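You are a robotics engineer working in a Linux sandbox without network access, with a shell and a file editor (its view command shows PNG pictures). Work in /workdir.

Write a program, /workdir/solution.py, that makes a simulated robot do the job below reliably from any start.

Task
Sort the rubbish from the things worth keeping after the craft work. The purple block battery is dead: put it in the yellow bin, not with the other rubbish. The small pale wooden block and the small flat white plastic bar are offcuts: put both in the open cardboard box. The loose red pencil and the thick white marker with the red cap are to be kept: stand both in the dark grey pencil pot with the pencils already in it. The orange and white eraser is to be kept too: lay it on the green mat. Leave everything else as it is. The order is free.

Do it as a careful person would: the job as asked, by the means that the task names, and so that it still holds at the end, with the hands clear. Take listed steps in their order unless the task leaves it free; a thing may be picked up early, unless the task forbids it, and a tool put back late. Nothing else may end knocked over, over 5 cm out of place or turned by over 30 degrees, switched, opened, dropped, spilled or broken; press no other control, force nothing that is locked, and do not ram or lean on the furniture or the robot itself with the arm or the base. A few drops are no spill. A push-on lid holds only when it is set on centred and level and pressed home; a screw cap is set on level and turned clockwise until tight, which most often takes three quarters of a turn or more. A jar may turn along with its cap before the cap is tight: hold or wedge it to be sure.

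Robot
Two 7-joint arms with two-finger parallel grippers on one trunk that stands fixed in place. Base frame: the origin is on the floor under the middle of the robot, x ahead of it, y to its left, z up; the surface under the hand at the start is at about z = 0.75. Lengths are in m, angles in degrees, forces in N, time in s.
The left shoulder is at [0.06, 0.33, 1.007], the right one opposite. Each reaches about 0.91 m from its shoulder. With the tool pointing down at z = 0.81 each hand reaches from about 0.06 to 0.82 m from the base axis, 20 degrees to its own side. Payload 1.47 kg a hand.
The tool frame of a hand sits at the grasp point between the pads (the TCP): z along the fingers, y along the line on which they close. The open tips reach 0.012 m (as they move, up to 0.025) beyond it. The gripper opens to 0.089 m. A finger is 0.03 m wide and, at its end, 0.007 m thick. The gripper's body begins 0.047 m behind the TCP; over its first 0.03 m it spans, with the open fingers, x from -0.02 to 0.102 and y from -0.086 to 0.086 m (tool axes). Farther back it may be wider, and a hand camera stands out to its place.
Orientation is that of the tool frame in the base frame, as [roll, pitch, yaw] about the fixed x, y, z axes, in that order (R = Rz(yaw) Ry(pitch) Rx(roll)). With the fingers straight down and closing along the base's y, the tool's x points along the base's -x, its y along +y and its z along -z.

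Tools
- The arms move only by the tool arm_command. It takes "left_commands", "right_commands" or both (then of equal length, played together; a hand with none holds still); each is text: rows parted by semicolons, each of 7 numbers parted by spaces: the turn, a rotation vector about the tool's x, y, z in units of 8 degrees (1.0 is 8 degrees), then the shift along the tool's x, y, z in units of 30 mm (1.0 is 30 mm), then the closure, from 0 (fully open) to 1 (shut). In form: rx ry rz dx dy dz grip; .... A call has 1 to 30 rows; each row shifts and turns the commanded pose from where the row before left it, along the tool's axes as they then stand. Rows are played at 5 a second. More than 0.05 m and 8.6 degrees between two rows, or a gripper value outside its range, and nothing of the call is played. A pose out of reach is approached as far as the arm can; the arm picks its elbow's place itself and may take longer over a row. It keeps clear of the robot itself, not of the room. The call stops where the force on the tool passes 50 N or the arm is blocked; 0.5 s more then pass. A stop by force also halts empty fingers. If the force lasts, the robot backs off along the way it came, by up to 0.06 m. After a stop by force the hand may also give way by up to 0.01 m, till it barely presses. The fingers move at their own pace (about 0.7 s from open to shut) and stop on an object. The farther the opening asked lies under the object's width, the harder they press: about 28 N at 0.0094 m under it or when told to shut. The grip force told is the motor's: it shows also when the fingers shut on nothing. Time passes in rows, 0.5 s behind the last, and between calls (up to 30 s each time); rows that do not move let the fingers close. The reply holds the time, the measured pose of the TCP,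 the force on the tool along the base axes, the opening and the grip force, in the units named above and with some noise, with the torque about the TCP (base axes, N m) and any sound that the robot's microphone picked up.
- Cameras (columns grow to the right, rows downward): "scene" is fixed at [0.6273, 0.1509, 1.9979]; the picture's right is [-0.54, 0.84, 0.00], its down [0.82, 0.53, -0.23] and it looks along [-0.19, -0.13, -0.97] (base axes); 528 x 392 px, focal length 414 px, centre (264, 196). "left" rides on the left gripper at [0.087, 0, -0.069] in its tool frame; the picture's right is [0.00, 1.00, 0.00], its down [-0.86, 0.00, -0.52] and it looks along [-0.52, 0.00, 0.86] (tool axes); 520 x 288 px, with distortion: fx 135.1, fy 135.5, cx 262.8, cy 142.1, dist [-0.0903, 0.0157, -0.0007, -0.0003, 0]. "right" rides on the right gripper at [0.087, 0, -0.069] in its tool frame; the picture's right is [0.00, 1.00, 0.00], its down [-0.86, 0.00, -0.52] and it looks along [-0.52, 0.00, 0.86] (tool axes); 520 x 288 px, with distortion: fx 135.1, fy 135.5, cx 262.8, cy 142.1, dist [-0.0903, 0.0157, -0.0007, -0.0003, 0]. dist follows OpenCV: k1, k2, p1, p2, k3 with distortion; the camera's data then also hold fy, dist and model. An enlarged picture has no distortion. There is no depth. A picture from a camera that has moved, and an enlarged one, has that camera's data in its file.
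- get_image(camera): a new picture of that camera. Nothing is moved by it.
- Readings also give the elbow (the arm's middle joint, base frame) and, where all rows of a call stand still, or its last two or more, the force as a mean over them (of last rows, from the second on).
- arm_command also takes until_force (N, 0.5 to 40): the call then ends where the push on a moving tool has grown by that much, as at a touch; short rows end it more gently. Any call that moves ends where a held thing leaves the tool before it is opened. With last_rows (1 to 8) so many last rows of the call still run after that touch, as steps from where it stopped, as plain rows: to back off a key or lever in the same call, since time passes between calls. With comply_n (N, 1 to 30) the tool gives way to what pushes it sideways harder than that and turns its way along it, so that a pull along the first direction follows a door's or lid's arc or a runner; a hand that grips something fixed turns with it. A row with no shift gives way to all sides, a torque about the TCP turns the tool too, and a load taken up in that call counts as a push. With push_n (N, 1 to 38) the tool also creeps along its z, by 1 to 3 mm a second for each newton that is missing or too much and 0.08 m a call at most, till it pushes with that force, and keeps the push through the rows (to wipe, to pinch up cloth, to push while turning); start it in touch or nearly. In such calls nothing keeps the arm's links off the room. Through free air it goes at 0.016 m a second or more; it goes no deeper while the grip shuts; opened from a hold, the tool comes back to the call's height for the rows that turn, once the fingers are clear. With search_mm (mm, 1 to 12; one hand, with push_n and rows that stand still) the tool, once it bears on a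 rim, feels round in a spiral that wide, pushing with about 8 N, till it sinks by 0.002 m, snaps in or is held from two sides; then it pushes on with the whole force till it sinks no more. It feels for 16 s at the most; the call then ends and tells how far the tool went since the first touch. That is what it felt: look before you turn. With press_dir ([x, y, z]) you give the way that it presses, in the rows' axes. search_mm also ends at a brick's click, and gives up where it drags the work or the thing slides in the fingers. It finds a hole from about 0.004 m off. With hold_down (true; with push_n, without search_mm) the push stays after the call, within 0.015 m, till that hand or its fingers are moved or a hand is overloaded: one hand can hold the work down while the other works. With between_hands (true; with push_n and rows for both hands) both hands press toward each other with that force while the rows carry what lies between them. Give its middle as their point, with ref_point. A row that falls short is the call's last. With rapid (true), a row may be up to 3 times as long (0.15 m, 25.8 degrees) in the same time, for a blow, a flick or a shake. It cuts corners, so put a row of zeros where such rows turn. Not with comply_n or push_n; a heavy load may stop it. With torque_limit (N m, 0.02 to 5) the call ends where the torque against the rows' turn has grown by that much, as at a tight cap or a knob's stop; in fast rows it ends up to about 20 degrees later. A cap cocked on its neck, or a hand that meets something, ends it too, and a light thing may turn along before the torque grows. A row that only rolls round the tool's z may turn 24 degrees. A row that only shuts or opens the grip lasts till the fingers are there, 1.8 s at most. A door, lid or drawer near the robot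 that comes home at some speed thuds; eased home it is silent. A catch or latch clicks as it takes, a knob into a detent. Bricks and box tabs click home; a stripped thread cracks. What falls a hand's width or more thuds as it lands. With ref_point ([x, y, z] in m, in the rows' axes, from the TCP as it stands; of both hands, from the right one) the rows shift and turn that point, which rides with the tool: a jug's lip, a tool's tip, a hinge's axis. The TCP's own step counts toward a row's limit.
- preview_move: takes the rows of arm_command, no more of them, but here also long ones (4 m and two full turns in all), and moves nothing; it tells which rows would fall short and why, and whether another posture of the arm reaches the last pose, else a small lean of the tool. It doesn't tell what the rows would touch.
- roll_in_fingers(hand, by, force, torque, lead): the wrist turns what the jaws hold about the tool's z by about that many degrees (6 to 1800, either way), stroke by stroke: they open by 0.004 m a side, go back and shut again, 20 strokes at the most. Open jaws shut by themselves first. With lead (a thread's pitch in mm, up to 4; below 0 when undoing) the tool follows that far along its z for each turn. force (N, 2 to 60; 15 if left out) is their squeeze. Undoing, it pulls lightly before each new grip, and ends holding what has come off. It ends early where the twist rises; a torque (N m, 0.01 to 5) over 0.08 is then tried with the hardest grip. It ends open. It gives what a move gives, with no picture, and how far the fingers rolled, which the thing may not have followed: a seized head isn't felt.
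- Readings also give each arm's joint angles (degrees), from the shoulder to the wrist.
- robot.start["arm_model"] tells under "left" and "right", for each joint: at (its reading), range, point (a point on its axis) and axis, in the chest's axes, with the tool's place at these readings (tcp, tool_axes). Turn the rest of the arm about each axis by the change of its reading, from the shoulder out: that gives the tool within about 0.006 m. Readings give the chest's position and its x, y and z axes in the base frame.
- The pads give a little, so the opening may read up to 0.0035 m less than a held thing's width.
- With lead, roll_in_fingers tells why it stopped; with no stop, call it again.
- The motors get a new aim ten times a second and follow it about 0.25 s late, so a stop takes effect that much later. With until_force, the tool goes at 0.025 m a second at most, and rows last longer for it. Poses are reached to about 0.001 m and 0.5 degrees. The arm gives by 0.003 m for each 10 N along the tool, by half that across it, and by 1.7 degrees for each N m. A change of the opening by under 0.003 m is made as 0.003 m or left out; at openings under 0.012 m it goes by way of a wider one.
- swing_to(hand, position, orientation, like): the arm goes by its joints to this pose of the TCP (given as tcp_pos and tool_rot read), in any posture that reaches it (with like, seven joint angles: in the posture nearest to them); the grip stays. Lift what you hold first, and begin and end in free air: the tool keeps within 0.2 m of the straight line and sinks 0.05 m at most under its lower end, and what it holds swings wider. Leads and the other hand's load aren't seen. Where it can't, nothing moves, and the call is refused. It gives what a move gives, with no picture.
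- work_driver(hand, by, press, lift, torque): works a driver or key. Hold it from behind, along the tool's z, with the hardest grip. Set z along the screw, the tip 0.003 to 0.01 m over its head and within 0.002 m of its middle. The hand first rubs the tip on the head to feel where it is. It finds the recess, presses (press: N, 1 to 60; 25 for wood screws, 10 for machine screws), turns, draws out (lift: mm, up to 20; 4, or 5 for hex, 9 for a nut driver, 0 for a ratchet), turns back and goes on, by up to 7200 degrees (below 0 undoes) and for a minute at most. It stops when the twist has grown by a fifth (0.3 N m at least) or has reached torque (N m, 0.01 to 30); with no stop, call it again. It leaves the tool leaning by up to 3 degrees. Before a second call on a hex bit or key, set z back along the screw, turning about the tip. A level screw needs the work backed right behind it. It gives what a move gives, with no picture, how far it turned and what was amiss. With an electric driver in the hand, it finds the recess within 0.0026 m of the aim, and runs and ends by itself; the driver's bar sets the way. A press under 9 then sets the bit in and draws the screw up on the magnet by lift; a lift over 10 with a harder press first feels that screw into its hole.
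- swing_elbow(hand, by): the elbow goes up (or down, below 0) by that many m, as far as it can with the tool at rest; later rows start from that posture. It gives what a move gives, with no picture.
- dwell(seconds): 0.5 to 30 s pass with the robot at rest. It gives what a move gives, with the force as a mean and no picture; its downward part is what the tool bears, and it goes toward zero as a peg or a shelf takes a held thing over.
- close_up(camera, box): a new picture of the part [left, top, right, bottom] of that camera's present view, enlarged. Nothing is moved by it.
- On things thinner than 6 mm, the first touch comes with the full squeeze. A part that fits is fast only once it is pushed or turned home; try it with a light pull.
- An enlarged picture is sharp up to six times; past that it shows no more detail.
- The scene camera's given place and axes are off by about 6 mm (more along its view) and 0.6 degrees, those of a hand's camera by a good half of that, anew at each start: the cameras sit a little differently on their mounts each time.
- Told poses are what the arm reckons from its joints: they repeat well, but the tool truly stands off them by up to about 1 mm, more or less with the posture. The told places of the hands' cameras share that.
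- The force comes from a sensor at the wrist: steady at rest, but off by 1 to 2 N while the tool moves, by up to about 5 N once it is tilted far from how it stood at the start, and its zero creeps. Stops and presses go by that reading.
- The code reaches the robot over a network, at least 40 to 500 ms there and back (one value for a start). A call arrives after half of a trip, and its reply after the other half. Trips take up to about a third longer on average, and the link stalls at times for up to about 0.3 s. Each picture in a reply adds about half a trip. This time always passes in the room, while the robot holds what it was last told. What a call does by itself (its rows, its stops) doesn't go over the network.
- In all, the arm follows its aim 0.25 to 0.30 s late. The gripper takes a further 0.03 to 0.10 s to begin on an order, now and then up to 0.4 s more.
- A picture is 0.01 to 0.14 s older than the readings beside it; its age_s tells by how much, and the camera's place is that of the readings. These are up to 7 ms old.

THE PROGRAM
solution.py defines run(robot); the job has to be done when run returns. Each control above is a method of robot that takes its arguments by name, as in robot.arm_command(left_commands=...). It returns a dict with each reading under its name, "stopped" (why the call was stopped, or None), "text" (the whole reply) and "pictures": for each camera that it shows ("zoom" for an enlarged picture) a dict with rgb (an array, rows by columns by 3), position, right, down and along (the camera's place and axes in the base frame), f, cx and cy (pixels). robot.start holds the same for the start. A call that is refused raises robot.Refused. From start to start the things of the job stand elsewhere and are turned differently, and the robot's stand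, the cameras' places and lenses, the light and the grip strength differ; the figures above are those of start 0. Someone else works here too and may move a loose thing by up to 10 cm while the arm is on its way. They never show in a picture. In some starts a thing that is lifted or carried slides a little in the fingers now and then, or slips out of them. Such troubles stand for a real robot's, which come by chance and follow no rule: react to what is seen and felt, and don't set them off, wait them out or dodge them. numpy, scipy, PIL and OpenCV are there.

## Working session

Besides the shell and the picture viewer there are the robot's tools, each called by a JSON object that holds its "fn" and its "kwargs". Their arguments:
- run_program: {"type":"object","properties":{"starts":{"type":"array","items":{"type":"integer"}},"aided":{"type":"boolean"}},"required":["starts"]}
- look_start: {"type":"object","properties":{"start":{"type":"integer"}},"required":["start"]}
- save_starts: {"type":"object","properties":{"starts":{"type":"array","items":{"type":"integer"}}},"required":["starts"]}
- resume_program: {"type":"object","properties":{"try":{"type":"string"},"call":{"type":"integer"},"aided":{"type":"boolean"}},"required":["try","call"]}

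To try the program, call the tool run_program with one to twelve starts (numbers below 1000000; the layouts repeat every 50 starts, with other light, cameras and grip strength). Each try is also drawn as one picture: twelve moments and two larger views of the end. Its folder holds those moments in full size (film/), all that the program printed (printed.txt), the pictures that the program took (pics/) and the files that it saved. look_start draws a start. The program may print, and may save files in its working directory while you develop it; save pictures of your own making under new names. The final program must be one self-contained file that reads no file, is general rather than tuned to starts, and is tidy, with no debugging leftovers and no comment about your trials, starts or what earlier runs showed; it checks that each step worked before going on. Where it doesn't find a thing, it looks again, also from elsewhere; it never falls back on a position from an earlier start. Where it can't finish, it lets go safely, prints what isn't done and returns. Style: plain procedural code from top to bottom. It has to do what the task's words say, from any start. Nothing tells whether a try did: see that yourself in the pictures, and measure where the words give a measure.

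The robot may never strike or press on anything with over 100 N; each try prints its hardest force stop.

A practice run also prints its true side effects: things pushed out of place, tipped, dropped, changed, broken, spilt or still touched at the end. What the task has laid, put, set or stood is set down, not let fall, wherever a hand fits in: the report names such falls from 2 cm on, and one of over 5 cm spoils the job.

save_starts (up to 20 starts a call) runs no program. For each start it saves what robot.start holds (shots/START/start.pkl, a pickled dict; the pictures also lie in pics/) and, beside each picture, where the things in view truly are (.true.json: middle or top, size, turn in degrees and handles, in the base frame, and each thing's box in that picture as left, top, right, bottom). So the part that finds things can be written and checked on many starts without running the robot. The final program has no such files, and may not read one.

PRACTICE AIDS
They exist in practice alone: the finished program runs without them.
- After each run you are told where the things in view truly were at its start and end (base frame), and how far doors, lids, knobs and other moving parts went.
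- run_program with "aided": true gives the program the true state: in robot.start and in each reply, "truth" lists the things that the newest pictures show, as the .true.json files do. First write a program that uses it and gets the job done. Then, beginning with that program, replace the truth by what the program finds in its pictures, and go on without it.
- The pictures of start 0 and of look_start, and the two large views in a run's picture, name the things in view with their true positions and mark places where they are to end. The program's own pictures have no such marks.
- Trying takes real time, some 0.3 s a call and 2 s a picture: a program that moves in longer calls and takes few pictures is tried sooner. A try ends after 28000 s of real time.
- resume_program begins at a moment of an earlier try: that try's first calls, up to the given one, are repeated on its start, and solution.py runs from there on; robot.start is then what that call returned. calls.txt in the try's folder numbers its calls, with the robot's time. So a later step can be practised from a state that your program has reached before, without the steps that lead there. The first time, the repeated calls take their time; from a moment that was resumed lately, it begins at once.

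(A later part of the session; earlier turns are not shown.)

```bash
cd /workdir && cat p_det.py
```

```text
# ---------------------------------------------------------------- finding things in pictures

def top_view(pictures, area, step=0.001):
    """The pictures laid flat on the table's plane, with a map for each kind of colour."""
    eye, wood = pictures[0]['eye'], cameras[pictures[0]['camera']]['wood']
    rgb, seen = flatten(pictures, grid(*area, step, TABLE))
    beyond = seen & (np.arange(*area[:2], step) < room['edge'])[:, None]

    def filtered(image, how, size):
        return cv2.morphologyEx(image, how, np.ones((round(size / step / 2) * 2 + 1,) * 2))

    light, red, blue = chroma(blur(rgb, 0.6))
    red, blue = red - wood[0], blue - wood[1]
    glare = 0.15 * ramp(rgb[..., 0], 245, 253)
    green = ramp(red, -0.45, -0.8) * ramp(blue, 0.5, 0.35)
    yellow = ramp(blue, -0.25, -0.45) * ramp(np.abs(red), 0.25, 0.15)
    plastic = filtered(yellow, cv2.MORPH_OPEN, 0.014)
    brown = ramp(np.abs(red), 0.22, 0.13) * ramp(np.abs(blue), 0.22, 0.12)
    grey = ramp(blue, 0.08, 0.18) * ramp(red, 0.03, -0.06) * ramp(red, -0.5, -0.35)
    fine = light - blur(light, 0.004 / step)
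    every = round(0.004 / step)
    ground = (seen & (green + brown + plastic > 0.5))[::every, ::every].astype(np.float32)
    level = (light + 0.3 * green)[::every, ::every]
    filled = np.where(ground > 0, level, (blur(level * ground, 6) + 1e-3 * np.median(level)) / (blur(ground, 6) + 1e-3))
    shade = cv2.medianBlur(np.clip(filled * 40, 0, 255).astype(np.uint8), 19).astype(np.float32) / 40
    broad = filtered(np.where(brown > 0.3, blur(light, 0.001 / step), 9), cv2.MORPH_OPEN, 0.028)
    narrow, light = light - broad, light - cv2.resize(blur(shade, 1.5), light.shape[::-1])
    purple = ramp(red, -0.05, 0.08) * ramp(blue - 0.2 * red - 0.1 * ramp(light, -0.25, 0), 0.15, 0.28)
    slate, stud = grey * ramp(light, 0.05, -0.15), blur(light, 0.0013 / step) - blur(light, 0.005 / step)
    maps = dict(green=green, yellow=yellow, plastic=plastic, lacquer=yellow - plastic, brown=brown,
                white=grey * ramp(light + glare, 0.22, 0.44),
                slate=np.maximum(slate, 0.7 * ramp(stud, 0, -0.1) * (1 - np.maximum(green, purple))), stray_slate=slate * ~beyond,
                cool=ramp(blue, 0.17, 0.26) * (1 - green) * ~beyond,
                metal=grey * (0.4 * ramp(light, -0.15, 0.3) + 0.6 * ramp(stud, -0.02, 0.16)),
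                pale=brown * np.maximum(ramp(light, 0.12, 0.32), ramp(narrow, 0.15, 0.3) * ramp(light, -0.35, -0.15)),
                dark=ramp(light, -0.35, -0.7),
                red=filtered(ramp(red + 0.55 * blue, 0.08, 0.24) * ramp(blue, -0.02, 0.08) * ramp(light, -1.0, -0.7), cv2.MORPH_CLOSE, 0.005),
                orange=filtered(ramp(red + glare, -0.15, -0.08) * ramp(blue, 0.23, 0.15) * ramp(light + red + glare - np.minimum(blue, 0), 0.12, 0.28)
                                * ramp(red - 0.25 * np.minimum(blue, 0), 0.75, 0.6), cv2.MORPH_CLOSE, 0.006),
                purple=purple, purplish=filtered(ramp(blur(purple, 0.001 / step), 0.1, 0.4), cv2.MORPH_DILATE, 0.05),
                bare=np.maximum(brown * ramp(light, 0.33, 0.25) * ramp(light, -0.7, -0.5), green),
                ground=np.maximum.reduce([brown, green, plastic, beyond]),
                peak=ramp(filtered(light, cv2.MORPH_TOPHAT, 0.008), 0.04, 0.14),
                ridge=ramp(fine, -0.03, 0.09), groove=ramp(fine, 0.03, -0.07))
    for values in maps.values():
        values *= seen
    return dict(maps, rgb=rgb, seen=seen, area=area, step=step, eye=eye,
                axes=np.array([[0.0, 1, 0], [1, 0, 0], [0, 0, -1]]),
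                f=(eye[2] - TABLE) / step, cx=(eye[1] - area[2]) / step, cy=(eye[0] - area[0]) / step)


def patch(x0, x1, y0, y1, z, count=24):
    """Points spread evenly over a level rectangle."""
    along, across = (np.arange(count) + 0.5) / count, (np.arange(count) * 0.618034 % 1 * (count - 1) + 0.5) / count
    a, b = (along, across) if x1 - x0 >= y1 - y0 else (across, along)
    return np.column_stack([x0 + a * (x1 - x0), y0 + b * (y1 - y0), np.full(count, z)])


def ring(radius, z, count=48):
    angles = np.arange(count) * 2 * np.pi / count
    return np.column_stack([radius * np.cos(angles), radius * np.sin(angles), np.full(count, z)])


def corners(name):
    """The corners of a container's foot and rim."""
    foot, rim, height = CONTAINERS[name]
    return np.vstack([outline(*foot, 0, 1), outline(*rim, height, 1)])


def face(colour, x0, x1, width, z, ends=(0, 1), rim=0.004, slack=0.001):
    """Terms for a top face that has the colour in both its halves, while beside each of its sides, at the top or the foot, there is none."""
    inner, outer, middle = width / 2 - slack, width / 2 + slack, (x0 + x1) / 2
    halves = [patch(a, b, -inner, inner, z) for a, b in ((x0 + slack, middle), (middle, x1 - slack))]
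    round_it = [patch(x0, x1, y, y + rim, z) for y in (outer, -outer - rim)]
    round_it += [patch(x, x + rim, -inner, inner, z) for x in np.array([x0 - slack - rim, x1 + slack])[list(ends)]]
    return [(colour, points, 1) for points in halves] + [(colour, np.array([points, points * [1, 1, 0]]), -0.8) for points in round_it]


# For each thing, the ways it may lie: its size so, and terms (colour, points, weight; below 0 for "not this colour").
LOOKS = {
    'bar': [((0.06, width, height), face('white', -0.03, 0.03, width, height)) for width, height in ((0.016, 0.005), (0.005, 0.016))],
    'block': [((0.06, width, height), face('pale', -0.03, 0.03, width, height)
               + [('lacquer', patch(-0.03, 0.03, y, y + 0.008, 0.004), -0.7) for y in (-0.02, 0.012)]) for width, height in ((0.018, 0.009), (0.009, 0.018))],
    'eraser': [((0.062, width, height), face('white', 0.0085, 0.031, width, height)
                + face('orange', -0.0295, 0.0085, width + 0.001, height, ends=(0,))) for width, height in ((0.022, 0.012), (0.012, 0.022))],
    'marker': [((0.135, 0.018, 0.018), face('red', 0.021, 0.068, 0.018, 0.01, ends=(1,), rim=0.006)
                + face('white', -0.06, 0.018, 0.017, 0.01))],
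    'pencil': [((0.138, 0.008, 0.007), face('red', -0.069, 0.0525, 0.008, 0.004)
                + [('ground', patch(-0.07, 0.07, y, y + 0.004, 0), 0.8) for y in (-0.014, 0.01)]
                + [('peak', patch(0.056, 0.061, -0.001, 0.001, 0.004, 6), 0.5),
                   ('groove', patch(0.065, 0.068, -0.0004, 0.0004, 0.004, 4), 0.25)])],
    'battery': [((0.026, 0.018, 0.049),
                 [('slate', np.vstack([patch(-0.012, 0.012, y - 0.0015, y + 0.0015, 0.046, 12) for y in (0.0062, -0.0062)]
                                      + [patch(x - 0.001, x + 0.001, -0.005, 0.005, 0.046, 5) for x in (-0.0115, 0, 0.0115)]), 1)]
                 + [('metal', ring(0.0018, 0.048, 6) + [x, 0, 0], 1) for x in (0.0064, -0.0064)]
                 + [('slate', patch(x - 0.0008, x + 0.0008, -0.007, 0.007, 0.046, 8), 0.5) for x in (-0.0115, 0, 0.0115)]
                 + [('stray_slate', patch(x, x + 0.005, -0.008, 0.008, 0.046, 12), -0.6) for x in (-0.022, 0.017)]
                 + [('lacquer', patch(-0.02, 0.02, y, y + 0.007, 0.046), -0.9) for y in (-0.019, 0.012)]
                 + [('ground', ring(0.032, 0.046, 16), 0.6), ('purplish', ring(0, 0.046, 1), 0.35)])]
    + [((0.049, width, height), face('cool', -0.023, 0.023, width, height) + [('purple', patch(-0.015, 0.015, -0.008, 0.008, height), 0.85)])
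       for width, height in ((0.026, 0.018), (0.018, 0.026))],
    'pot': [((0.072, 0.072, 0.095), [('dark', np.vstack([ring(radius, 0.095, 16) for radius in (0.012, 0.022, 0.028)]), 1),
                                     ('ridge', ring(0.035, 0.095), 0.9), ('groove', ring(0.031, 0.095), 0.9),
                                     ('ground', ring(0.075, 0, 24), 0.9)])],
}
# Where a pen's red begins (+1) or ends (-1), along it from its middle.
RED_EDGES = {'marker': ((-0.06, -1), (0.0205, 1), (0.068, -1)), 'pencil': ((-0.069, 1),)}
LEAST_RATING = {'bar': 0.6, 'block': 0.5, 'eraser': 0.4, 'marker': 0.2, 'pencil': 0.28, 'battery': 0.35, 'pot': 0.13, 'box': 0.22, 'bin': 0.35}


def rate(view, terms, places, floor=0.0):
    """How well the view fits the terms at each place, from 0 to 1. Places that sink to the floor are given up."""
    total = np.ones(len(places), np.float32)
    spots = ((places[:, 0] - view['eye'][0]) * 1j + places[:, 1] - view['eye'][1]).astype(np.complex64)
    spins = np.exp(-1j * np.radians(places[:, 2])).astype(np.complex64)
    for colour, points, weight in terms:
        alive = np.flatnonzero(total > floor)
        if len(alive):
            x, y, z = points.reshape(-1, 3).T
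            offsets, gain = (x * 1j + y).astype(np.complex64), (view['f'] / (view['eye'][2] - TABLE - z)).astype(np.float32)
            pixels = (spots[alive, None] + spins[alive, None] * offsets) * gain + np.complex64(view['cx'] + 1j * view['cy'])
            found = sample(view[colour], pixels.view(np.float32).reshape(len(alive), -1, 2))
            share = found.reshape(len(alive), -1, points.shape[-2]).mean(2).min(1)
            total[alive] *= 1 - weight * (1 - share) if weight > 0 else 1 + weight * share
    return total


def best_fits(view, size, terms, area):
    """The places within the area where the terms fit best, each with its rating."""
    step, turn_step = (0.004 if size[1] > 0.1 else 0.002), (3 if size[0] > 0.1 else 8)
    colour, points, _ = terms[0]
    anchor = points.mean(0)
    spots = grid(*area, step, TABLE + anchor[2])
    spots = spots[sample(blur(view[colour], 0.002 / view['step']), project(view, spots)) > 0.2]
    yaws = np.arange(0, 1 if size[0] == size[1] else 360 if size[0] > 0.061 and size[1] < 0.1 else 180, turn_step)
    shifts = np.column_stack([anchor[0] * np.cos(np.radians(yaws)), anchor[0] * np.sin(np.radians(yaws)), -yaws])
    places = (spots[:, None] * [1, 1, 0] - shifts).reshape(-1, 3)
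    if not len(places):
        return []
    ratings = np.concatenate([rate(view, terms, part, 0.015) for part in np.array_split(places, len(places) // 15000 + 1)])
    cube = np.stack(np.meshgrid(*[np.linspace(-1, 1, 5)] * 3), -1).reshape(-1, 3) * [step, step, turn_step]
    fits = []
    for _ in range(5):
        place = places[ratings.argmax()]
        ratings[(apart(places, place) < 0.012) & (np.abs(nearest_turn(places[:, 2] - place[2], 0)) < 20)] = 0
        for scale in (1, 1, 1, 0.7, 0.4):
            near = rate(view, terms, place + scale * cube)
            place = place + scale * np.average(cube, 0, (near / (near.max() + 1e-9)) ** 20 + 1e-9)
        fits.append((float(near.max()), place))
    return fits


def fit_bin(view):
    """The bin's place, from the yellow outline that its eight corners make, and how well that fits."""
    blobs = cv2.findContours((view['plastic'] > 0.5).astype(np.uint8), cv2.RETR_EXTERNAL, cv2.CHAIN_APPROX_SIMPLE)[0]
    if not blobs:
        return []
    filled = cv2.fillConvexPoly(np.zeros_like(view['yellow']), cv2.convexHull(max(blobs, key=cv2.contourArea)), 1)
    soft = blur(np.maximum(view['yellow'], cv2.erode(filled, np.ones((round(0.012 / view['step']),) * 2))), 0.0015 / view['step'])

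    def misfit(place):
        hull = cv2.convexHull(project(view, placed(corners('bin'), place)).astype(np.float32))[:, 0]
        edges = np.roll(hull, -1, 0) - hull
        points = hull[:, None] + edges[:, None] * np.linspace(0.03, 0.97, 30)[:, None]
        outward = (edges[:, ::-1] * [1, -1] / np.linalg.norm(edges, axis=1)[:, None])[:, None] / view['step']
        fit = sum(sample(soft, points - depth * outward) - sample(soft, points + depth * outward) for depth in (0.002, 0.006, 0.015))
        return -np.average(fit.mean(1), weights=np.linalg.norm(edges, axis=1)) / 3

    middle = on_level(view, np.argwhere(filled).mean(0)[::-1], TABLE + 0.08)
    spots = grid(*around(middle, 0.031), 0.015, 0).reshape(-1, 3)
    starts = sorted((spot + [0, 0, yaw] for spot in spots for yaw in range(0, 180, 10)), key=misfit)[:4]
    fits = [minimize(misfit, start, method='Nelder-Mead',
                     options=dict(initial_simplex=start + np.diag([0, 0.01, 0.01, 6])[:, 1:], xatol=0.01, fatol=1e-4)) for start in starts]
    return [(-fit.fun, fit.x) for fit in fits]


def fit_box(view, area, step=0.0015):
    """The box's place, from the four straight edges between its lit rim and the shade inside, and how well they fit."""
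    middle = np.array([area[0] + area[1], area[2] + area[3]]) / 2
    reach = np.hypot(area[1] - area[0], area[3] - area[2]) / 2 + 0.12
    points = grid(-reach, reach, -reach, reach, step, 0.14)
    light = blur(chroma(view['rgb'])[0], 0.0008 / view['step'])

    def fit(yaw):
        spots = placed(points, [*middle, yaw])
        pixels = project(view, spots)
        turned = sample(light, pixels)
        rating = cv2.blur(sample(view['brown'], pixels), (130, 100)) * within(spots, area)
        for axis, half, window in ((0, 0.081, (125, 1)), (1, 0.1015, (1, 99))):
            rise = cv2.blur(np.clip(np.roll(turned, -1, axis) - np.roll(turned, 1, axis), -0.25, 0.25), window)
            for side in (-1, 1):
                outward = side * np.roll(rise, -side * round(half / step), axis)
                rating *= ramp(np.maximum(outward, -0.4 * outward), -0.005, 0.18) ** 0.5
        return float(rating.max()), np.r_[spots.reshape(-1, 3)[rating.argmax(), :2], yaw]

    yaw = max((fit(yaw) for yaw in range(0, 180, 3)), key=lambda found: found[0])[1][2]
    return [fit(yaw + more) for more in range(-2, 3)]


def fit_rim(views, place):
    """The pot's place, from its rim in several views."""
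    for step in (0.001, 0.0003):
        places = grid(*around(place, 10 * step), step, 0).reshape(-1, 3)
        place = places[np.prod([rate(view, LOOKS['pot'][0][1], places) for view in views], axis=0).argmax()]
    return place


def pen_axes(lines):
    """Lines are x and y at the pot's floor and at its rim. Returns their points at the rim and their directions."""
    feet, rims = np.insert(lines[:, :2], 2, FLOOR, 1), np.insert(lines[:, 2:], 2, TABLE + POT_HEIGHT, 1)
    return rims, (rims - feet) / np.linalg.norm(rims - feet, axis=1)[:, None]


def pen_contrast(pictures, lines, radius):
    """How clearly a pen of the radius and of one colour shows along each line, where no other pen was found."""
    rims, axes = pen_axes(lines)
    points = (rims[:, None] + axes[:, None] * np.linspace(-0.008 if radius < 0.005 else 0.005, 0.035, 10)[:, None]).astype(np.float32)
    contrasts, colours = [], []
    for picture in pictures:
        side = np.cross(axes, rims - picture['eye'])
        middle = project(picture, points)
        outward = project(picture, points + radius * (side / np.linalg.norm(side, axis=1)[:, None])[:, None]) - middle
        bands = np.array([sample(picture['tones'], middle + share * outward)
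                          for share in (0.5, -0.5, 1 + 0.0015 / radius, -1 - 0.0015 / radius)])
        free = 1.001 - bands[:2, ..., 3].max(0)
        own = (bands[:2, ..., :3].mean(0) * free[..., None]).sum(1) / free.sum(1)[:, None]
        unlike = np.minimum(np.linalg.norm(bands[..., :3] - own[:, None], axis=3) + 0.08 * bands[..., 3], 0.5)
        contrasts.append(((unlike[2:].min(0) - unlike[:2].mean(0)) * free).mean(1))
        colours.append(own[:, 1:])
    return np.mean(contrasts, 0) + 0.5 * np.min(contrasts, 0) - 0.5 * np.linalg.norm(np.std(colours, 0), axis=1)


def pencil_point(pictures, rim, axis):
    """Where, near the line, the pictures show a dark point on a pale cone."""
    across = np.cross(axis, [1, 0, 0])
    offsets = grid(-0.005, 0.0051, -0.005, 0.0051, 0.0007, 0).reshape(-1, 3)[:, :2] @ [across, np.cross(axis, across)]
    points = rim + np.arange(0.025, 0.09, 0.001)[:, None, None] * axis + offsets
    rating = -25 * np.linalg.norm(offsets, axis=1)
    for picture in pictures:
        light = picture['tones'][..., 0]
        rating = rating + np.clip(sample(blur(light, 3) - light, project(picture, points)), -0.1, 0.25)
        rating = rating + 0.3 * np.clip(sample(light, project(picture, points - 0.007 * axis)) - sample(light, project(picture, points)), -0.5, 0.4)
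    return points.reshape(-1, 3)[rating.argmax()] + 0.005 * axis


def find_pens(pictures, place):
    """The pens in the pot, the clearest first, each as foot, top and radius."""
    pictures = [dict(picture, tones=np.dstack([*chroma(blur(picture['rgb'], 0.7)), picture['rgb'][..., 0]]) * np.float32([0.7, 1, 1, 0]))
                for picture in pictures]
    cube = np.stack(np.meshgrid(*[[-1, 0, 1]] * 4), -1).reshape(-1, 4) * [0.002, 0.002, 0.001, 0.001]
    likely, pens = {}, []
    for radius in (0.0095, 0.0036):
        reach = POT_INSIDE - radius
        feet = np.vstack([ring(reach * share, 0, int(30 * share) + 1) for share in (1, 0.75, 0.45, 0)])[:, :2]
        rims = np.vstack([ring(reach * share, 0, int(72 * share) + 1) for share in np.arange(1, 0, -0.1)])[:, :2]
        lines = np.column_stack([np.repeat(feet, len(rims), 0), np.tile(rims, (len(feet), 1))]) + np.tile(place[:2], 2)
        contrast = np.concatenate([pen_contrast(pictures, part, radius) for part in np.array_split(lines, 8)])
        likely[radius] = lines[np.argsort(-contrast)[:4000]]
    for _ in range(12):
        fits = []
        for radius, lines in likely.items():
            line = lines[pen_contrast(pictures, lines, radius).argmax()]
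            for scale in (1, 1, 0.5, 0.5, 0.25):
                near = pen_contrast(pictures, line + scale * cube, radius)
                line = line + scale * cube[near.argmax()]
            fits.append((near.max() - (0.1 if radius > 0.005 else 0), radius, line))
        rating, radius, line = max(fits, key=lambda fit: fit[0])
        if rating < 0.09:
            break
        (rim,), (axis,) = pen_axes(line[None])
        foot = np.r_[line[:2], FLOOR]
        top = foot + 0.135 * axis if radius > 0.005 else pencil_point(pictures, rim, axis)
        leaning = axis[2] < 0.955
        if rating > (0.11 if leaning else 0.24 if radius < 0.005 else 0.17):
            pens.append((rim + (rim - top) * (rim[2] - FLOOR) / (top[2] - rim[2]), top, radius))
        for picture in pictures:
            ends = project(picture, np.array([rim - 0.035 * axis, top - radius * axis])).astype(int).tolist()
            width = 2 * radius * picture['f'] / ((rim + 0.02 * axis - picture['eye']) @ picture['axes'][:, 2])
            picture['tones'][cv2.line(np.zeros(picture['rgb'].shape[:2], np.uint8), *ends, 1, round(width)) > 0, 3] = 1
    return pens


def locate(view, name, area):
    """All fits of the thing within the area, the best first. Only a thing that was picked up may have tipped over."""
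    if name in CONTAINERS:
        found = [dict(rating=rating, place=place) for rating, place in (fit_bin(view) if name == 'bin' else fit_box(view, area))]
    else:
        found = [dict(rating=rating, place=place, size=size)
                 for size, terms in LOOKS[name][:None if name in room['origins'] else 1] for rating, place in best_fits(view, size, terms, area)]
    return sorted(found, key=lambda thing: -thing['rating'])
```

```bash
cd /workdir && cat p_see.py
```

```text
# ---------------------------------------------------------------- looking about

def calibrate(robot):
    """Let both hands' cameras and the scene camera look at the same table, to find how they are mounted."""
    cameras.update({name: dict(fix=np.zeros(6)) for name in ('scene', *SIDE)})
    views = []
    park(robot)
    for hand, side in SIDE.items():
        for x, y, z, yaw, tilt in ((0.44, 0.08, 1, 10, 0), (0.5, 0.08, 1.05, 90, 15), (0.5, 0.05, 1, 170, 0), (0.46, 0.1, 1, 230, -15)):
            travel(robot, hand, np.array([x, y * side, z, yaw * side, tilt, 0]))
            views.append(enlarged(robot, hand, (135, 20), (390, 160)))
        park(robot)
    tiles = scene_tiles(robot, WORK_AREA)
    fit_mounts(tiles, views)
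    wood = top_view([mounted(tile, cameras['scene']['fix']) for tile in tiles], (0.1, 0.42, -0.15, 0.15))['brown'].mean(1)
    room['edge'] = 0.12 + 0.001 * np.argmax(np.convolve(wood, [1] * 20 + [-1] * 20, 'valid'))


def look_at(robot, hand, target, eye, reach):
    """A list with a picture of the target's surroundings, from the hand's camera at the eye point; empty if out of reach."""
    options = []
    for yaw in range(0, 360, 30):
        tilt = 15 - np.degrees(np.arctan2((target - eye) @ heading(yaw), eye[2] - target[2]))
        pose = np.array([0, 0, 0, yaw, tilt, 0])
        pose[:3] = eye - frame(pose) @ [0.087, 0, -0.069]
        options.append(dict(pose=pose, worth=-2e-5 * abs(nearest_turn(yaw - arms[hand]['pose'][3], 0)) - 1e-4 * abs(tilt - 15)))
    for option in easy(hand, options, np.zeros((0, 3)), HIGH):
        park(robot, [other for other in SIDE if other != hand])
        arms[hand]['grip'] = 0
        travel(robot, hand, option['pose'])
        return shoot(robot, hand, target + ring(reach, 0))
    return []


def nearest_hand(place):
    return min(SIDE, key=lambda hand: apart(place, arms[hand]['shoulder']))


def container_at(place):
    """The name of the container that the place lies in, or None."""
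    for name, (_, rim, _) in CONTAINERS.items():
        if name in things:
            centre = things[name]['place']
            if all(abs((place - centre) @ heading(centre[2] + 90 * k)) < rim[k] / 2 for k in (0, 1)):
                return name
    return None


def is_decoy(name, thing):
    """True for a look-alike: one that a close look refused, or that lay there while the thing itself lay elsewhere."""
    place = thing['place']
    if any(other == name and apart(place, at) < 0.015 for other, at in room['decoys']):
        return True
    return (name in room['origins'] and apart(place, room['origins'][name]) > 0.03 and not container_at(place)
            and any(old['rating'] > 0.6 * thing['rating'] and apart(old['place'], place) < 0.02
                    for old in locate(top_view(room['first pictures'], around(place, 0.16)), name, around(place, 0.06))))


def spot(view, name, area):
    """Note the thing where the view shows it best. True if it does show it."""
    found = locate(view, name, area)
    if name in things:
        known, period = things[name]['place'][2], 360 if name in PEN_HOLD else 180
        found.sort(key=lambda thing: -thing['rating'] * (1.7 if abs(nearest_turn(thing['place'][2] - known, 0, period)) < 25 else 1))
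    LOG('   # spot', name, 'hand' if view['eye'][2] < 1.5 else 'scene', *['%.2f %s' % (t['rating'], t['place'].round(3)) for t in found[:1]])
    for thing in found:
        container = container_at(thing['place']) if name in HOME else None
        if thing['rating'] > LEAST_RATING[name] * (0.3 if (name, container) == ('battery', 'bin') else 1) and not is_decoy(name, thing):
            if name in HOME:
                beside = placed(outline(thing['size'][0] + 0.02, thing['size'][1] + 0.03, 0), thing['place'])
                green = sample(view['green'], project(view, beside)[None]).mean()
                thing.update(site=container or ('mat' if green > 0.75 else 'table'), base=FLOOR if green > 0.35 or container else TABLE)
            things[name] = thing
            return True
    return False


def read_room(view):
    """Note the table's edge, the unknown things on it (taken to be as high as wide), and the room on the mat and on the bare top."""
    step, shape = view['step'], view['seen'].shape
    tall, small = np.zeros((2, *shape), np.uint8)
    for name, thing in things.items():
        if name in CONTAINERS:
            points = corners(name)
        elif name == 'pot':
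            points = np.vstack([ring(0.036, 0), ring(0.062, 0.15)])
        else:
            points = np.vstack([outline(*thing['size'][:2], z, 1) for z in (0, thing['size'][2])])
        hull = cv2.convexHull(project(view, placed(points, thing['place'])).astype(np.int32))
        cv2.fillConvexPoly(small if name in HOME else tall, hull, 1)
    tall, small = (cv2.dilate(mask, np.ones((round(0.016 / step),) * 2)) > 0 for mask in (tall, small))
    bare, green = (cv2.medianBlur((view[colour] > 0.4).astype(np.uint8), 7) > 0 for colour in ('bare', 'green'))
    points = grid(*view['area'], step, TABLE)
    table = view['seen'] & ~tall & (points[..., 0] > room['edge'] + 0.012)

    def depth(mask):
        return cv2.distanceTransform(np.pad(mask & table, 1).astype(np.uint8), cv2.DIST_L2, 3)[1:-1, 1:-1] * step

    inner = depth(~bare & ~small)
    height = np.minimum(2 * cv2.dilate(inner, np.ones((round(0.04 / step),) * 2)), 0.06)
    room['clutter'] = (points[::6, ::6] + height[::6, ::6, None] * [0, 0, 1])[inner[::6, ::6] > 0.001]
    room['spots'] = (points[::10, ::10] + green[::10, ::10, None] * [0, 0, FLOOR - TABLE]).reshape(-1, 3)
    room['mat'] = depth(green)[::10, ::10].ravel()
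    room['top'] = np.maximum(room['mat'], depth((bare | small) & ~green)[::10, ::10].ravel())


def survey(robot, names):
    """Find the containers and the named things with the scene camera. What it doesn't show is forgotten."""
    park(robot)
    tiles = scene_tiles(robot, WORK_AREA)
    sides = [shoot(robot, 'scene', placed(ring(0.2, 0.1), [0.38, 0.45 * side, 0])) for side in SIDE.values()]
    room['pictures'] = tiles[:-1] + sum(sides, []) + tiles[-1:]
    room.setdefault('first pictures', room['pictures'])
    SAVE('survey', names, room['pictures'])
    for name, (shown, area) in STANDING_AREAS.items():
        before = things.get(name)
        if spot(top_view(room['pictures'], shown), name, area) and before and apart(before['place'], things[name]['place']) < 0.012:
            things[name] = before
    view = top_view(room['pictures'], (0.14, 0.82, -0.62, 0.58))
    for name in names:
        things.pop(name, None)
        if spot(view, name, (0.18, 0.78, -0.6, 0.55)) and things[name]['site'] in CONTAINERS:
            del things[name]
    read_room(view)


def unmoved(robot, name):
    """True if the scene camera shows a corner of the container's rim just as the last survey did."""
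    place, (_, rim, height) = things[name]['place'], CONTAINERS[name]
    pictures, scores = shoot(robot, 'scene', placed(ring(0.2, height), place)), [0]
    SAVE('unmoved', name, pictures, before=room['pictures'])
    for corner in placed(outline(*rim, height, 1), place):
        points = grid(*around(corner, 0.06), 0.0015, corner[2])
        (now, _), (before, seen) = flatten(pictures, points), flatten(room['pictures'], points)
        match = cv2.matchTemplate(before, now[16:-16, 16:-16], cv2.TM_CCOEFF_NORMED)
        if seen.all() and match[15:18, 15:18].max() == match.max():
            scores.append(match.max())
    LOG('unmoved', name, np.round(scores, 2))
    return max(scores) > 0.9


def look_closely(robot, hand, name, reach):
    """Find the thing anew with the hand's camera, near where it was. True if it is there."""
    thing = things[name]
    height = CONTAINERS[name][2] if name in CONTAINERS else thing['size'][2]
    pictures = shoot(robot, hand, placed(ring(reach, height), thing['place']))
    SAVE('look', name, pictures)
    if not pictures:
        return False
    lowered = dict(pictures[0], eye=pictures[0]['eye'] - [0, 0, thing.get('base', TABLE) - TABLE])
    view = hand_view(lowered, thing['place'], height, reach)
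    return any(spot(view, name, around(thing['place'], near)) for near in ([0.002] if name == 'pot' else []) + [reach / 2])


def hand_view(picture, place, height, reach):
    """The top view of what a hand's picture shows round the place, at that height over the table."""
    gain = (picture['eye'][2] - TABLE) / (picture['eye'][2] - TABLE - height)
    middle = picture['eye'][:2] + (place[:2] - picture['eye'][:2]) * gain
    return top_view([picture], around(middle, (reach + 0.02) * gain), 0.001 if reach * gain > 0.15 else 0.0007)


def inspect_pot(robot):
    """Look into the pot from three sides, for its place and the pens in it."""
    place = things['pot']['place']
    target = np.r_[place[:2], TABLE + POT_HEIGHT + 0.02]
    pictures = sum((look_at(robot, nearest_hand(place), target, target + eye, 0.09) for eye in ring(0.065, 0.21, 3) * [-1, 1, 1]), [])
    SAVE('pot', 'pot', pictures)
    if pictures:
        things['pot']['place'] = place = fit_rim([hand_view(picture, place, POT_HEIGHT, 0.07) for picture in pictures], place)
        things['pot']['pens'] = [(foot - place, top - place, radius) for foot, top, radius in find_pens(pictures, place)]


def pen_points(load, slide, swing, along, out):
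    """Points of the held pen in the tool frame, once it has slid and swung in the fingers."""
    hold = PEN_HOLD[load['name']]
    axis, _, face_up = frame([0, 0, 0, 0, load['tilt'] + swing, 0])
    return load['centre'] + hold * frame([0, 0, 0, 0, load['tilt'], 0])[0] + np.multiply.outer(along + slide - hold, axis) + out * face_up


def pen_shift(robot, hand, load):
    """How far the held pen has slid and swung in the fingers, by the ends of its red parts; None if it hasn't."""
    name, arm, radius = load['name'], arms[hand], load['size'][2] / 2
    bounds = np.vstack([pen_points(load, 0, swing, np.array([-0.09, 0.09]), 0) + [0, swing / 1000, 0] for swing in (-30, 30)])
    for picture in shoot(robot, hand, arm['pose'][:3] + bounds @ arm['axes'].T):
        SAVE('seat', name, [picture], load=load, pose=arm['pose'], axes=arm['axes'])
        _, red, blue = chroma(blur(picture['rgb'], 0.7))
        red = ramp(red - cameras[hand]['wood'][0], 0.1, 0.45) * ramp(blue, -0.45, -0.25)
        edges, signs = np.array(RED_EDGES[name]).T
        along = edges[:, None, None] + signs[:, None, None] * np.outer([1, -1], [0.0005, 0.002, 0.004, 0.006])
        slides = np.arange(-0.02, 0.0201, 0.0005) if len(edges) > 1 else [0]
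        ways = np.array([(slide, swing) for slide in slides for swing in np.arange(-30, 30.1, 0.5)])
        points = np.array([pen_points(load, *way, along.ravel(), radius) for way in ways])
        on, left, right = (sample(red, project(picture, arm['pose'][:3] + (points + [0, y, 0]) @ arm['axes'].T))
                           for y in (0, radius + 0.003, -radius - 0.003))
        shares = np.maximum(0, on - np.maximum(left, right)).reshape(len(ways), -1, 2, 4).mean(3)
        ratings = (shares[..., 0] - shares[..., 1]).mean(1)
        small = (np.abs(ways) < [0.006, 4.5]).all(1)
        LOG('seat', name, ratings.max(), *(ways[ratings.argmax()] if ratings.max() > max(0.6, ratings[small].max() + 0.25) else [0, 0]), ratings[small].max(), *ways[ratings.argmax()])
        if ratings.max() > max(0.6, ratings[small].max() + 0.25):
            return ways[ratings.argmax()]
    return None


def seat(robot, hand, load):
    """The load as the held pen sits now. A shift counts only if it shows against two backgrounds."""
    first, pose = pen_shift(robot, hand, load), arms[hand]['pose']
    if first is None:
        return load
    move(robot, hand, [pose + np.r_[0.05 * heading(pose[3] + 90), 0, 0, 0]])
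    second = pen_shift(robot, hand, load)
    move(robot, hand, [pose])
    if second is None or (np.abs(second - first) > [0.004, 4]).any():
        return load
    return dict(load, tilt=load['tilt'] + second[1], centre=pen_points(load, *second, 0, 0))


def confirm(robot, name):
    """Look at the thing from above with a hand's camera. True if it is there; else it was a look-alike."""
    place = things[name]['place']
    target = np.r_[place[:2], TABLE]
    for picture in look_at(robot, nearest_hand(place), target, target + [-0.05, 0, 0.3], 0.12):
        SAVE('search', name, [picture])
        if spot(hand_view(picture, place, 0, 0.12), name, around(place, 0.06)):
            return True
    room['decoys'].append((name, place))
    return False


def search(robot, name):
    """Look for the thing with the hands' cameras: in the containers, then all over the table."""
    places = [things[other]['place'] for other in sorted(CONTAINERS, key=lambda other: other != HOME.get(name)) if other in things]
    places += [np.array([x, y, 0]) for y in (0, 0.22, -0.22, 0.46, -0.46) for x in (0.34, 0.58)]
    for place in places:
        target = np.r_[place[:2], TABLE]
        for picture in look_at(robot, nearest_hand(place), target, target + [0, 0, 0.36], 0.2 if name in HOME else 0.4):
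            SAVE('search', name, [picture])
            if spot(hand_view(picture, place, 0, 0.2 if name in HOME else 0.4), name, around(place, 0.14)):
                return True
    return False
```

```bash
cd /workdir && cat p_move.py p_dev.py
```

```text
# ---------------------------------------------------------------- moving the arms

def note(reply, yaws=None):
    for hand, arm in arms.items():
        axes = Rotation.from_euler('xyz', reply[hand + '_tool_rot'], degrees=True).as_matrix()
        yaw, tilt, roll = Rotation.from_matrix(np.diag([-1, 1, -1]) @ axes).as_euler('ZYX', degrees=True)
        yaw = nearest_turn(-yaw, (yaws or {}).get(hand, arm['pose'][3]))
        arm.update(pose=np.r_[reply[hand + '_tcp_pos'], yaw, tilt, roll], axes=axes,
                   joints=np.array(reply[hand + '_joint angles']), width=reply[hand + '_width'])
    return reply


def set_up_arms(start):
    for hand in SIDE:
        model = {key: np.array(value, float) for key, value in start['arm_model'][hand].items()}
        chest, origin = np.array(start['chest axes']), np.array(start['chest position'])
        model.update(point=model['point'] @ chest + origin, tcp=model['tcp'] @ chest + origin,
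                     axis=model['axis'] @ chest / np.linalg.norm(model['axis'], axis=1)[:, None],
                     tool_axes=Rotation.from_matrix((model['tool_axes'] @ chest).T).as_matrix())
        arms[hand] = dict(model=model, shoulder=model['point'][1], pose=np.zeros(6), grip=0.0)
    note(start)


def forward(hand, joints):
    """The tool's place and axes, and the joints' points and axes, at these joint angles."""
    model = arms[hand]['model']
    spin, shift, points, axes = np.eye(3), np.zeros(3), [], []
    for point, axis, angle in zip(model['point'], model['axis'], np.radians(joints - model['at'])):
        points.append(spin @ point + shift)
        axes.append(spin @ axis)
        spin = spin @ turn(axis * angle)
        shift = points[-1] - spin @ point
    return spin @ model['tcp'] + shift, spin @ model['tool_axes'], np.array(points), np.array(axes)


def inverse(hand, joints, pose):
    """The joint angles near the given ones that reach the pose, and the joints' points; else None."""
    wanted = frame(pose)
    for _ in range(12):
        tcp, tool, points, axes = forward(hand, joints)
        miss = np.r_[pose[:3] - tcp, 0.3 * tool @ turn_between(tool, wanted)]
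        if np.abs(miss).max() < 5e-4:
            return joints, points
        jacobian = np.vstack([np.cross(axes, tcp - points).T, 0.3 * axes.T])
        joints = joints + np.degrees(jacobian.T @ np.linalg.solve(jacobian @ jacobian.T + 2e-4 * np.eye(6), miss))
    return None


def steps(start, path, step=0.04):
    poses = []
    for end in path:
        count = int(max(np.linalg.norm(end[:3] - start[:3]) / step, np.linalg.norm(end[3:] - start[3:]) / 7.5)) + 1
        poses.extend(np.linspace(start, end, count + 1)[1:])
        start = end
    return poses


def arc(hand, start, end, height, bulge=0.0, stride=0.2):
    """A path that rises to the height, swings round the shoulder and comes down on the end pose."""
    centre = arms[hand]['shoulder']
    ends = [[apart(p, centre), np.arctan2(p[1] - centre[1], p[0] - centre[0]), max(p[2], height), *p[3:]]
            for p in (start, end)]
    polar = np.linspace(*ends, 2 + int(abs(ends[1][1] - ends[0][1]) / stride))
    polar[:, 0] += bulge * np.sin(np.linspace(0, np.pi, len(polar)))
    return [np.r_[centre[0] + r * np.cos(a), centre[1] + r * np.sin(a), rest] for r, a, *rest in polar] + [end]


def move(robot, hand, path, step=0.04, **options):
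    """Follow the path; returns why the arm stopped on the way, or None."""
    arm = arms[hand]
    poses = steps(arm['pose'], path, step)
    poses += poses[-1:] * 2
    for first in range(0, len(poses), 30):
        part = poses[first:first + 30]
        at, axes, rows = arm['pose'][:3], arm['axes'], []
        for pose in steps(arm['pose'], part[:1], step)[:-1] + part:
            rows.append([*np.degrees(turn_between(axes, frame(pose))) / 8, *(pose[:3] - at) @ axes / 0.03, arm['grip']])
            at, axes = pose[:3], frame(pose)
        for rows in (rows[k:k + 30] for k in range(0, len(rows), 30)):
            text = ';'.join(' '.join('%.5f' % value for value in row) for row in rows)
            reply = robot.arm_command(**{hand + '_commands': text}, **options)
            note(reply, {hand: (arm['pose'][3] + part[-1][3]) / 2})
            if reply['stopped']:
                return reply['stopped']
    if np.linalg.norm(arm['pose'][:3] - poses[-1][:3]) > 0.006 or np.abs(arm['pose'][3:] - poses[-1][3:]).max() > 3:
        return 'fell short'
    return None


def feel(robot, hand, pose, force=4.0):
    """Go gently to the pose; returns why the arm stopped on the way, or None."""
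    return move(robot, hand, [pose], step=0.005, until_force=force)


def set_grip(robot, hand, width):
    arms[hand]['grip'] = float(np.clip(1 - width / FULL_WIDTH, 0, 1))
    note(robot.arm_command(**{hand + '_commands': '0 0 0 0 0 0 %.4f' % arms[hand]['grip']}))
    return arms[hand]['width']


# ---------------------------------------------------------------- room for the hand

def tip_length(width):
    return np.sqrt(0.055 ** 2 - (min(width, FULL_WIDTH) / 2 - 0.0085) ** 2) - 0.0294


def hand_boxes(width):
    """The hand as boxes in the tool frame, mirrored in y: low corner, high corner."""
    half, tip = width / 2, tip_length(width)
    return np.array([[-0.015, half, tip - 0.042, 0.015, half + 0.007, tip],
                     [-0.008, half, tip - 0.045, 0.008, half + 0.015, tip - 0.008],
                     [-0.016, -1, -0.05, 0.016, half + 0.02, tip - 0.042],
                     [-0.008, -1, -0.05, 0.008, half + 0.034, tip - 0.054],
                     [-0.008, -1, -0.075, 0.008, 0.055 + 0.35 * width, tip - 0.061],
                     [-0.025, -1, -0.08, 0.025, 0.052, -0.047],
                     [-0.038, -1, -0.29, 0.038, 0.052, -0.08],
                     [-0.055, -1, -0.122, 0, 0.018, -0.08],
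                     [0.075, -1, -0.103, 0.111, 0.02, -0.067],
                     [0, -1, -0.13, 0.095, 0.02, -0.09]])


def gap(points, pose, boxes):
    """The least distance from the boxes to the points, below zero where one lies inside."""
    local = (points - pose[:3]) @ frame(pose)
    local[:, 1] = np.abs(local[:, 1])
    local = local[(local[:, 1] < 0.11) & (np.abs(local[:, 0] - 0.03) < 0.11)]
    if not len(local):
        return 0.025
    out = np.maximum(boxes[:, None, :3] - local, local - boxes[:, None, 3:])
    distance = np.linalg.norm(np.maximum(out, 0), axis=2) + np.minimum(out.max(2), 0)
    return min(0.025, distance.min())


def outline(length, width, height, step=0.006):
    corners = np.array([[-1, -1], [1, -1], [1, 1], [-1, 1], [-1, -1]]) * [length / 2, width / 2]
    edge = np.vstack([np.linspace(a, b, 2 + int(np.linalg.norm(b - a) / step))[1:] for a, b in zip(corners, corners[1:])])
    return np.column_stack([edge, np.full(len(edge), height)])


def pot_pens():
    """Points along the pens that stand in the pot, and their radii."""
    place = things['pot']['place'] * [1, 1, 0]
    lines = [np.column_stack([place + np.linspace(foot, top, 40), np.full(40, radius)]) for foot, top, radius in things['pot'].get('pens', [])]
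    return np.vstack(lines + [np.zeros((0, 4))])


def obstacles(but=None):
    """Points on all that stands on the table, each with the points beneath it: the hand comes from above."""
    tops = [room['clutter'] - (room['clutter'][:, 2:] - TABLE) * [0, 0, room['daring']]]
    for name, thing in things.items():
        if name == 'pot':
            shape = np.vstack([ring(radius, POT_HEIGHT) for radius in (POT_INSIDE, 0.036)])
            pens = pot_pens()
            tops += [pens[:, :3] + pens[:, 3:] * side for side in ([1, 0, 1], [-1, 0, 1], [0, 1, 1], [0, -1, 1])]
        elif name == 'box':
            shape = np.vstack([outline(0.162, 0.203, 0.14), outline(0.172, 0.213, 0.14), outline(0.208, 0.247, 0.13, 0.012)])
        elif name == 'bin':
            shape = np.vstack([outline(0.14, 0.2, 0.125), outline(0.15, 0.235, 0.125)])
        elif name != but:
            shape = outline(*thing['size']) + [0, 0, thing['base'] - TABLE]
        else:
            continue
        tops.append(placed(shape, thing['place']))
    tops = np.vstack(tops)
    points = np.vstack([tops - [0, 0, depth] for depth in np.arange(0, 0.16, 0.01)])
    points = points[points[:, 2] > TABLE + 0.002]
    cells = np.round(points / 0.003).astype(int) @ [1, 1000, 1000000]
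    return points[np.unique(cells, return_index=True)[1]]


def rehearse(hand, joints, start, path, points=np.zeros((0, 3))):
    """The joint angles at the end of the path, or None if the arm can't follow it with ease."""
    limits = arms[hand]['model']['range']
    tall = points[points[:, 2] > TABLE + 0.04][::5]
    for pose in steps(start, path, 0.05):
        found = inverse(hand, joints, pose)
        if found is None:
            return None
        joints, links = found
        wrist, flange = links[5], pose[:3] - 0.247 * frame(pose)[:, 2]
        camera = pose[:3] + frame(pose) @ [0.094, 0, -0.085]
        body = np.vstack([np.linspace(links[3], wrist, 6), flange])
        bases = [apart(np.array([pose[:3], camera, wrist, flange]), arm['shoulder']).min() for arm in arms.values()]
        if ((joints < limits[:, 0] + 10).any() or (joints > limits[:, 1] - 10).any()
                or min(bases) < 0.17 or np.linalg.norm(wrist - links[1]) > 0.638 or links[3, 2] < 1.05 or body[:, 2].min() < TABLE + 0.09):
            return None
        if body[:, 2].min() < TABLE + 0.23 and len(tall) and np.linalg.norm(tall[:, None] - body, axis=2).min() < 0.06:
            return None
    return joints


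def posture(hand, pose):
    """Joint angles with the elbow up that reach the pose, or None."""
    out = pose[:3] - 0.247 * frame(pose)[:, 2] - arms[hand]['shoulder']
    bearing, side = np.degrees(np.arctan2(out[1], out[0])), SIDE[hand]
    wrist = np.clip(side * (pose[3] - bearing) - 180, -150, 150)
    joints = np.array([-side * bearing, 10, 0, 110, 0, 60, wrist])
    start = np.r_[forward(hand, joints)[0], bearing + side * (wrist + 180), 0, 0]
    return rehearse(hand, joints, start, [pose])


def unwound(hand, pose):
    """The pose with each yaw, a full turn apart, that the wrist may have for it."""
    yaws = (pose[3] % 360 + np.array([-720, -360, 0, 360])) * SIDE[hand]
    return [np.r_[pose[:3], yaw * SIDE[hand], pose[4:]] for yaw in yaws if -90 < yaw < 340]


def strain(hand, pose):
    """A small cost for a wrist that is far from the middle of its turn, or a long reach."""
    out = pose[:2] - arms[hand]['shoulder'][:2]
    twist = SIDE[hand] * (pose[3] - np.degrees(np.arctan2(out[1], out[0]))) - 180
    return 0.004 * (twist / 150) ** 4 + 0.05 * max(0, np.linalg.norm(out) - 0.55)


def travel(robot, hand, pose):
    """Bring the empty hand to the pose, over all that stands on the table and with the elbow up."""
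    arm = arms[hand]
    if apart(arm['pose'], pose) < 0.012 and np.abs(arm['pose'][3:] - pose[3:]).max() < 12:
        return move(robot, hand, [pose])
    path = arc(hand, arm['pose'], pose, HIGH, stride=1.2)
    if arm['pose'][2] < HIGH - 0.02:
        move(robot, hand, path[:1])
    for stop in path[1:-1]:
        joints = posture(hand, stop)
        angles = Rotation.from_matrix(frame(stop)).as_euler('xyz', degrees=True).tolist()
        if joints is None and stop is not path[-2]:
            continue
        try:
            like = (arm['joints'] if joints is None else joints).tolist()
            note(robot.swing_to(hand=hand, position=stop[:3].tolist(), orientation=angles, like=like), {hand: stop[3]})
        except robot.Refused as e:
            LOG('REFUSED', e)
            move(robot, hand, arc(hand, arm['pose'], stop, HIGH))
    return move(robot, hand, [pose])


def park(robot, hands=tuple(SIDE)):
    """Take the arms off the table and out of the scene camera's way."""
    for hand in hands:
        pose = np.array([0.08, 0.74 * SIDE[hand], 1.05, 267 * SIDE[hand], 0, 0])
        if apart(arms[hand]['pose'], pose) > 0.02:
            travel(robot, hand, pose)



import time, pickle, traceback
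np.set_printoptions(precision=4, suppress=True, linewidth=250)
_D = dict(t=0, truth={}, pics=[])
def LOG(*a):
    with open('log.txt', 'a') as f:
        print('%6.1f' % _D['t'], *[round(x, 4) if isinstance(x, float) else x for x in a], file=f)
def SAVE(kind, name, pic, **kw):
    _D['pics'].append(dict(kind=kind, name=name, pic=pic, t=_D['t'], T=dict(_D['truth']), P=_D.get('pens'), cameras=dict(cameras), things={k: dict(v) for k, v in things.items()}, **kw))
class _Spy:
    def __init__(self, robot): self.__dict__['r'] = robot
    def __getattr__(self, k):
        f = getattr(self.r, k)
        if k in ('start', 'Refused'): return f
        def call(**kw):
            r = f(**kw); _D['t'] = r.get('t', _D['t']); _D['n'] = _D.get('n', 0) + 1
            h = 'left' if 'left_commands' in kw else 'right' if 'right_commands' in kw else kw.get('hand')
            extra = {x: r[x] for x in r if not x.startswith(('left_', 'right_', 'chest', 'left joints', 'right joints')) and x not in ('t', 'text', 'stopped', 'truth', 'pictures')}
            if h and h + '_tcp_pos' in r:
                LOG('   #%d' % _D['n'], h[0], np.array(r[h + '_tcp_pos']), 'w', r[h + '_width'], 'F', r[h + '_ft_force'], 'q', np.round(r[h + '_joint angles']).astype(int), 'ez', r[h + '_elbow'][2], r['stopped'] or '', extra or '')
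            P = [t for t in r.get('truth', []) if t['name'] == 'pencil']
            if len(P) >= 6: _D['pens'] = P
            for t in r.get('truth', []):
                if t['name'] == 'glued pencil' or (t['name'] == 'block battery' and t['centre'][0] > 0.76 and t['centre'][1] > 0.3): continue
                if t['name'] == 'pencil' or 'yaw' not in t or (t['name'] == 'blunt pencil' and t['centre'][1] > 0.55 and t['centre'][0] > 0.6): continue
                o = _D['truth'].get(t['name'])
                if o and (np.abs(np.array(o['centre']) - t['centre']).max() > 0.002 or abs(o['yaw'] - t['yaw']) > 3):
                    near = min(np.linalg.norm(np.array(t['centre']) - a['pose'][:3]) for a in arms.values()) if h is None else np.linalg.norm(np.array(t['centre']) - r[h + '_tcp_pos'])
                    LOG('   # truth' if near < 0.075 else 'MOVED', t['name'], o['centre'], o['yaw'], '->', t['centre'], t['yaw'], t['tilt'], 'hand %.2f' % near)
                _D['truth'][t['name']] = t
            return r
        return call
_N={'bar':'acrylic bar','block':'beech block','eraser':'eraser','marker':'marker pen','pencil':'blunt pencil','battery':'block battery','box':'open cardboard box','bin':'used battery bin','pot':'pencil pot'}
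_spot = spot
def spot(view, name, area):
    ok = _spot(view, name, area); t = _D['truth'].get(_N[name])
    if ok and t:
        e = things[name]['place'] - [*t['centre'][:2], t['yaw']]; e[2] = 0 if name == 'pot' else nearest_turn(e[2], 0, 360 if name in PEN_HOLD else 180)
        big = np.hypot(*e[:2]) > (0.012 if name in CONTAINERS else 0.006 if view['eye'][2] > 1.5 else 0.003) or abs(e[2]) > 8
        LOG('WRONG' if big else '   # err', name, 'scene' if view['eye'][2] > 1.5 else 'hand', '%.2f' % things[name]['rating'], (e * [1e3, 1e3, 1]).round(1))
    elif not ok: LOG('unseen', name, 'scene' if view['eye'][2] > 1.5 else 'hand')
    return ok
_inspect = inspect_pot
def inspect_pot(robot):
    _inspect(robot); t = _D['truth'].get('pencil pot')
    LOG('pens', len(things['pot']['pens']), [round(p[2] * 1e3) for p in things['pot']['pens']], t and ((things['pot']['place'][:2] - t['centre'][:2]) * 1e3).round(1))
_run = run
def run(robot):
    t0 = time.process_time()
    try: _run(_Spy(robot))
    except Exception: LOG(traceback.format_exc()); print('CRASH', traceback.format_exc()[-150:])
    pickle.dump(_D['pics'], open('pics.pkl', 'wb'))
    import resource; LOG('cpu', time.process_time() - t0, resource.getrusage(0).ru_maxrss // 1000)
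```

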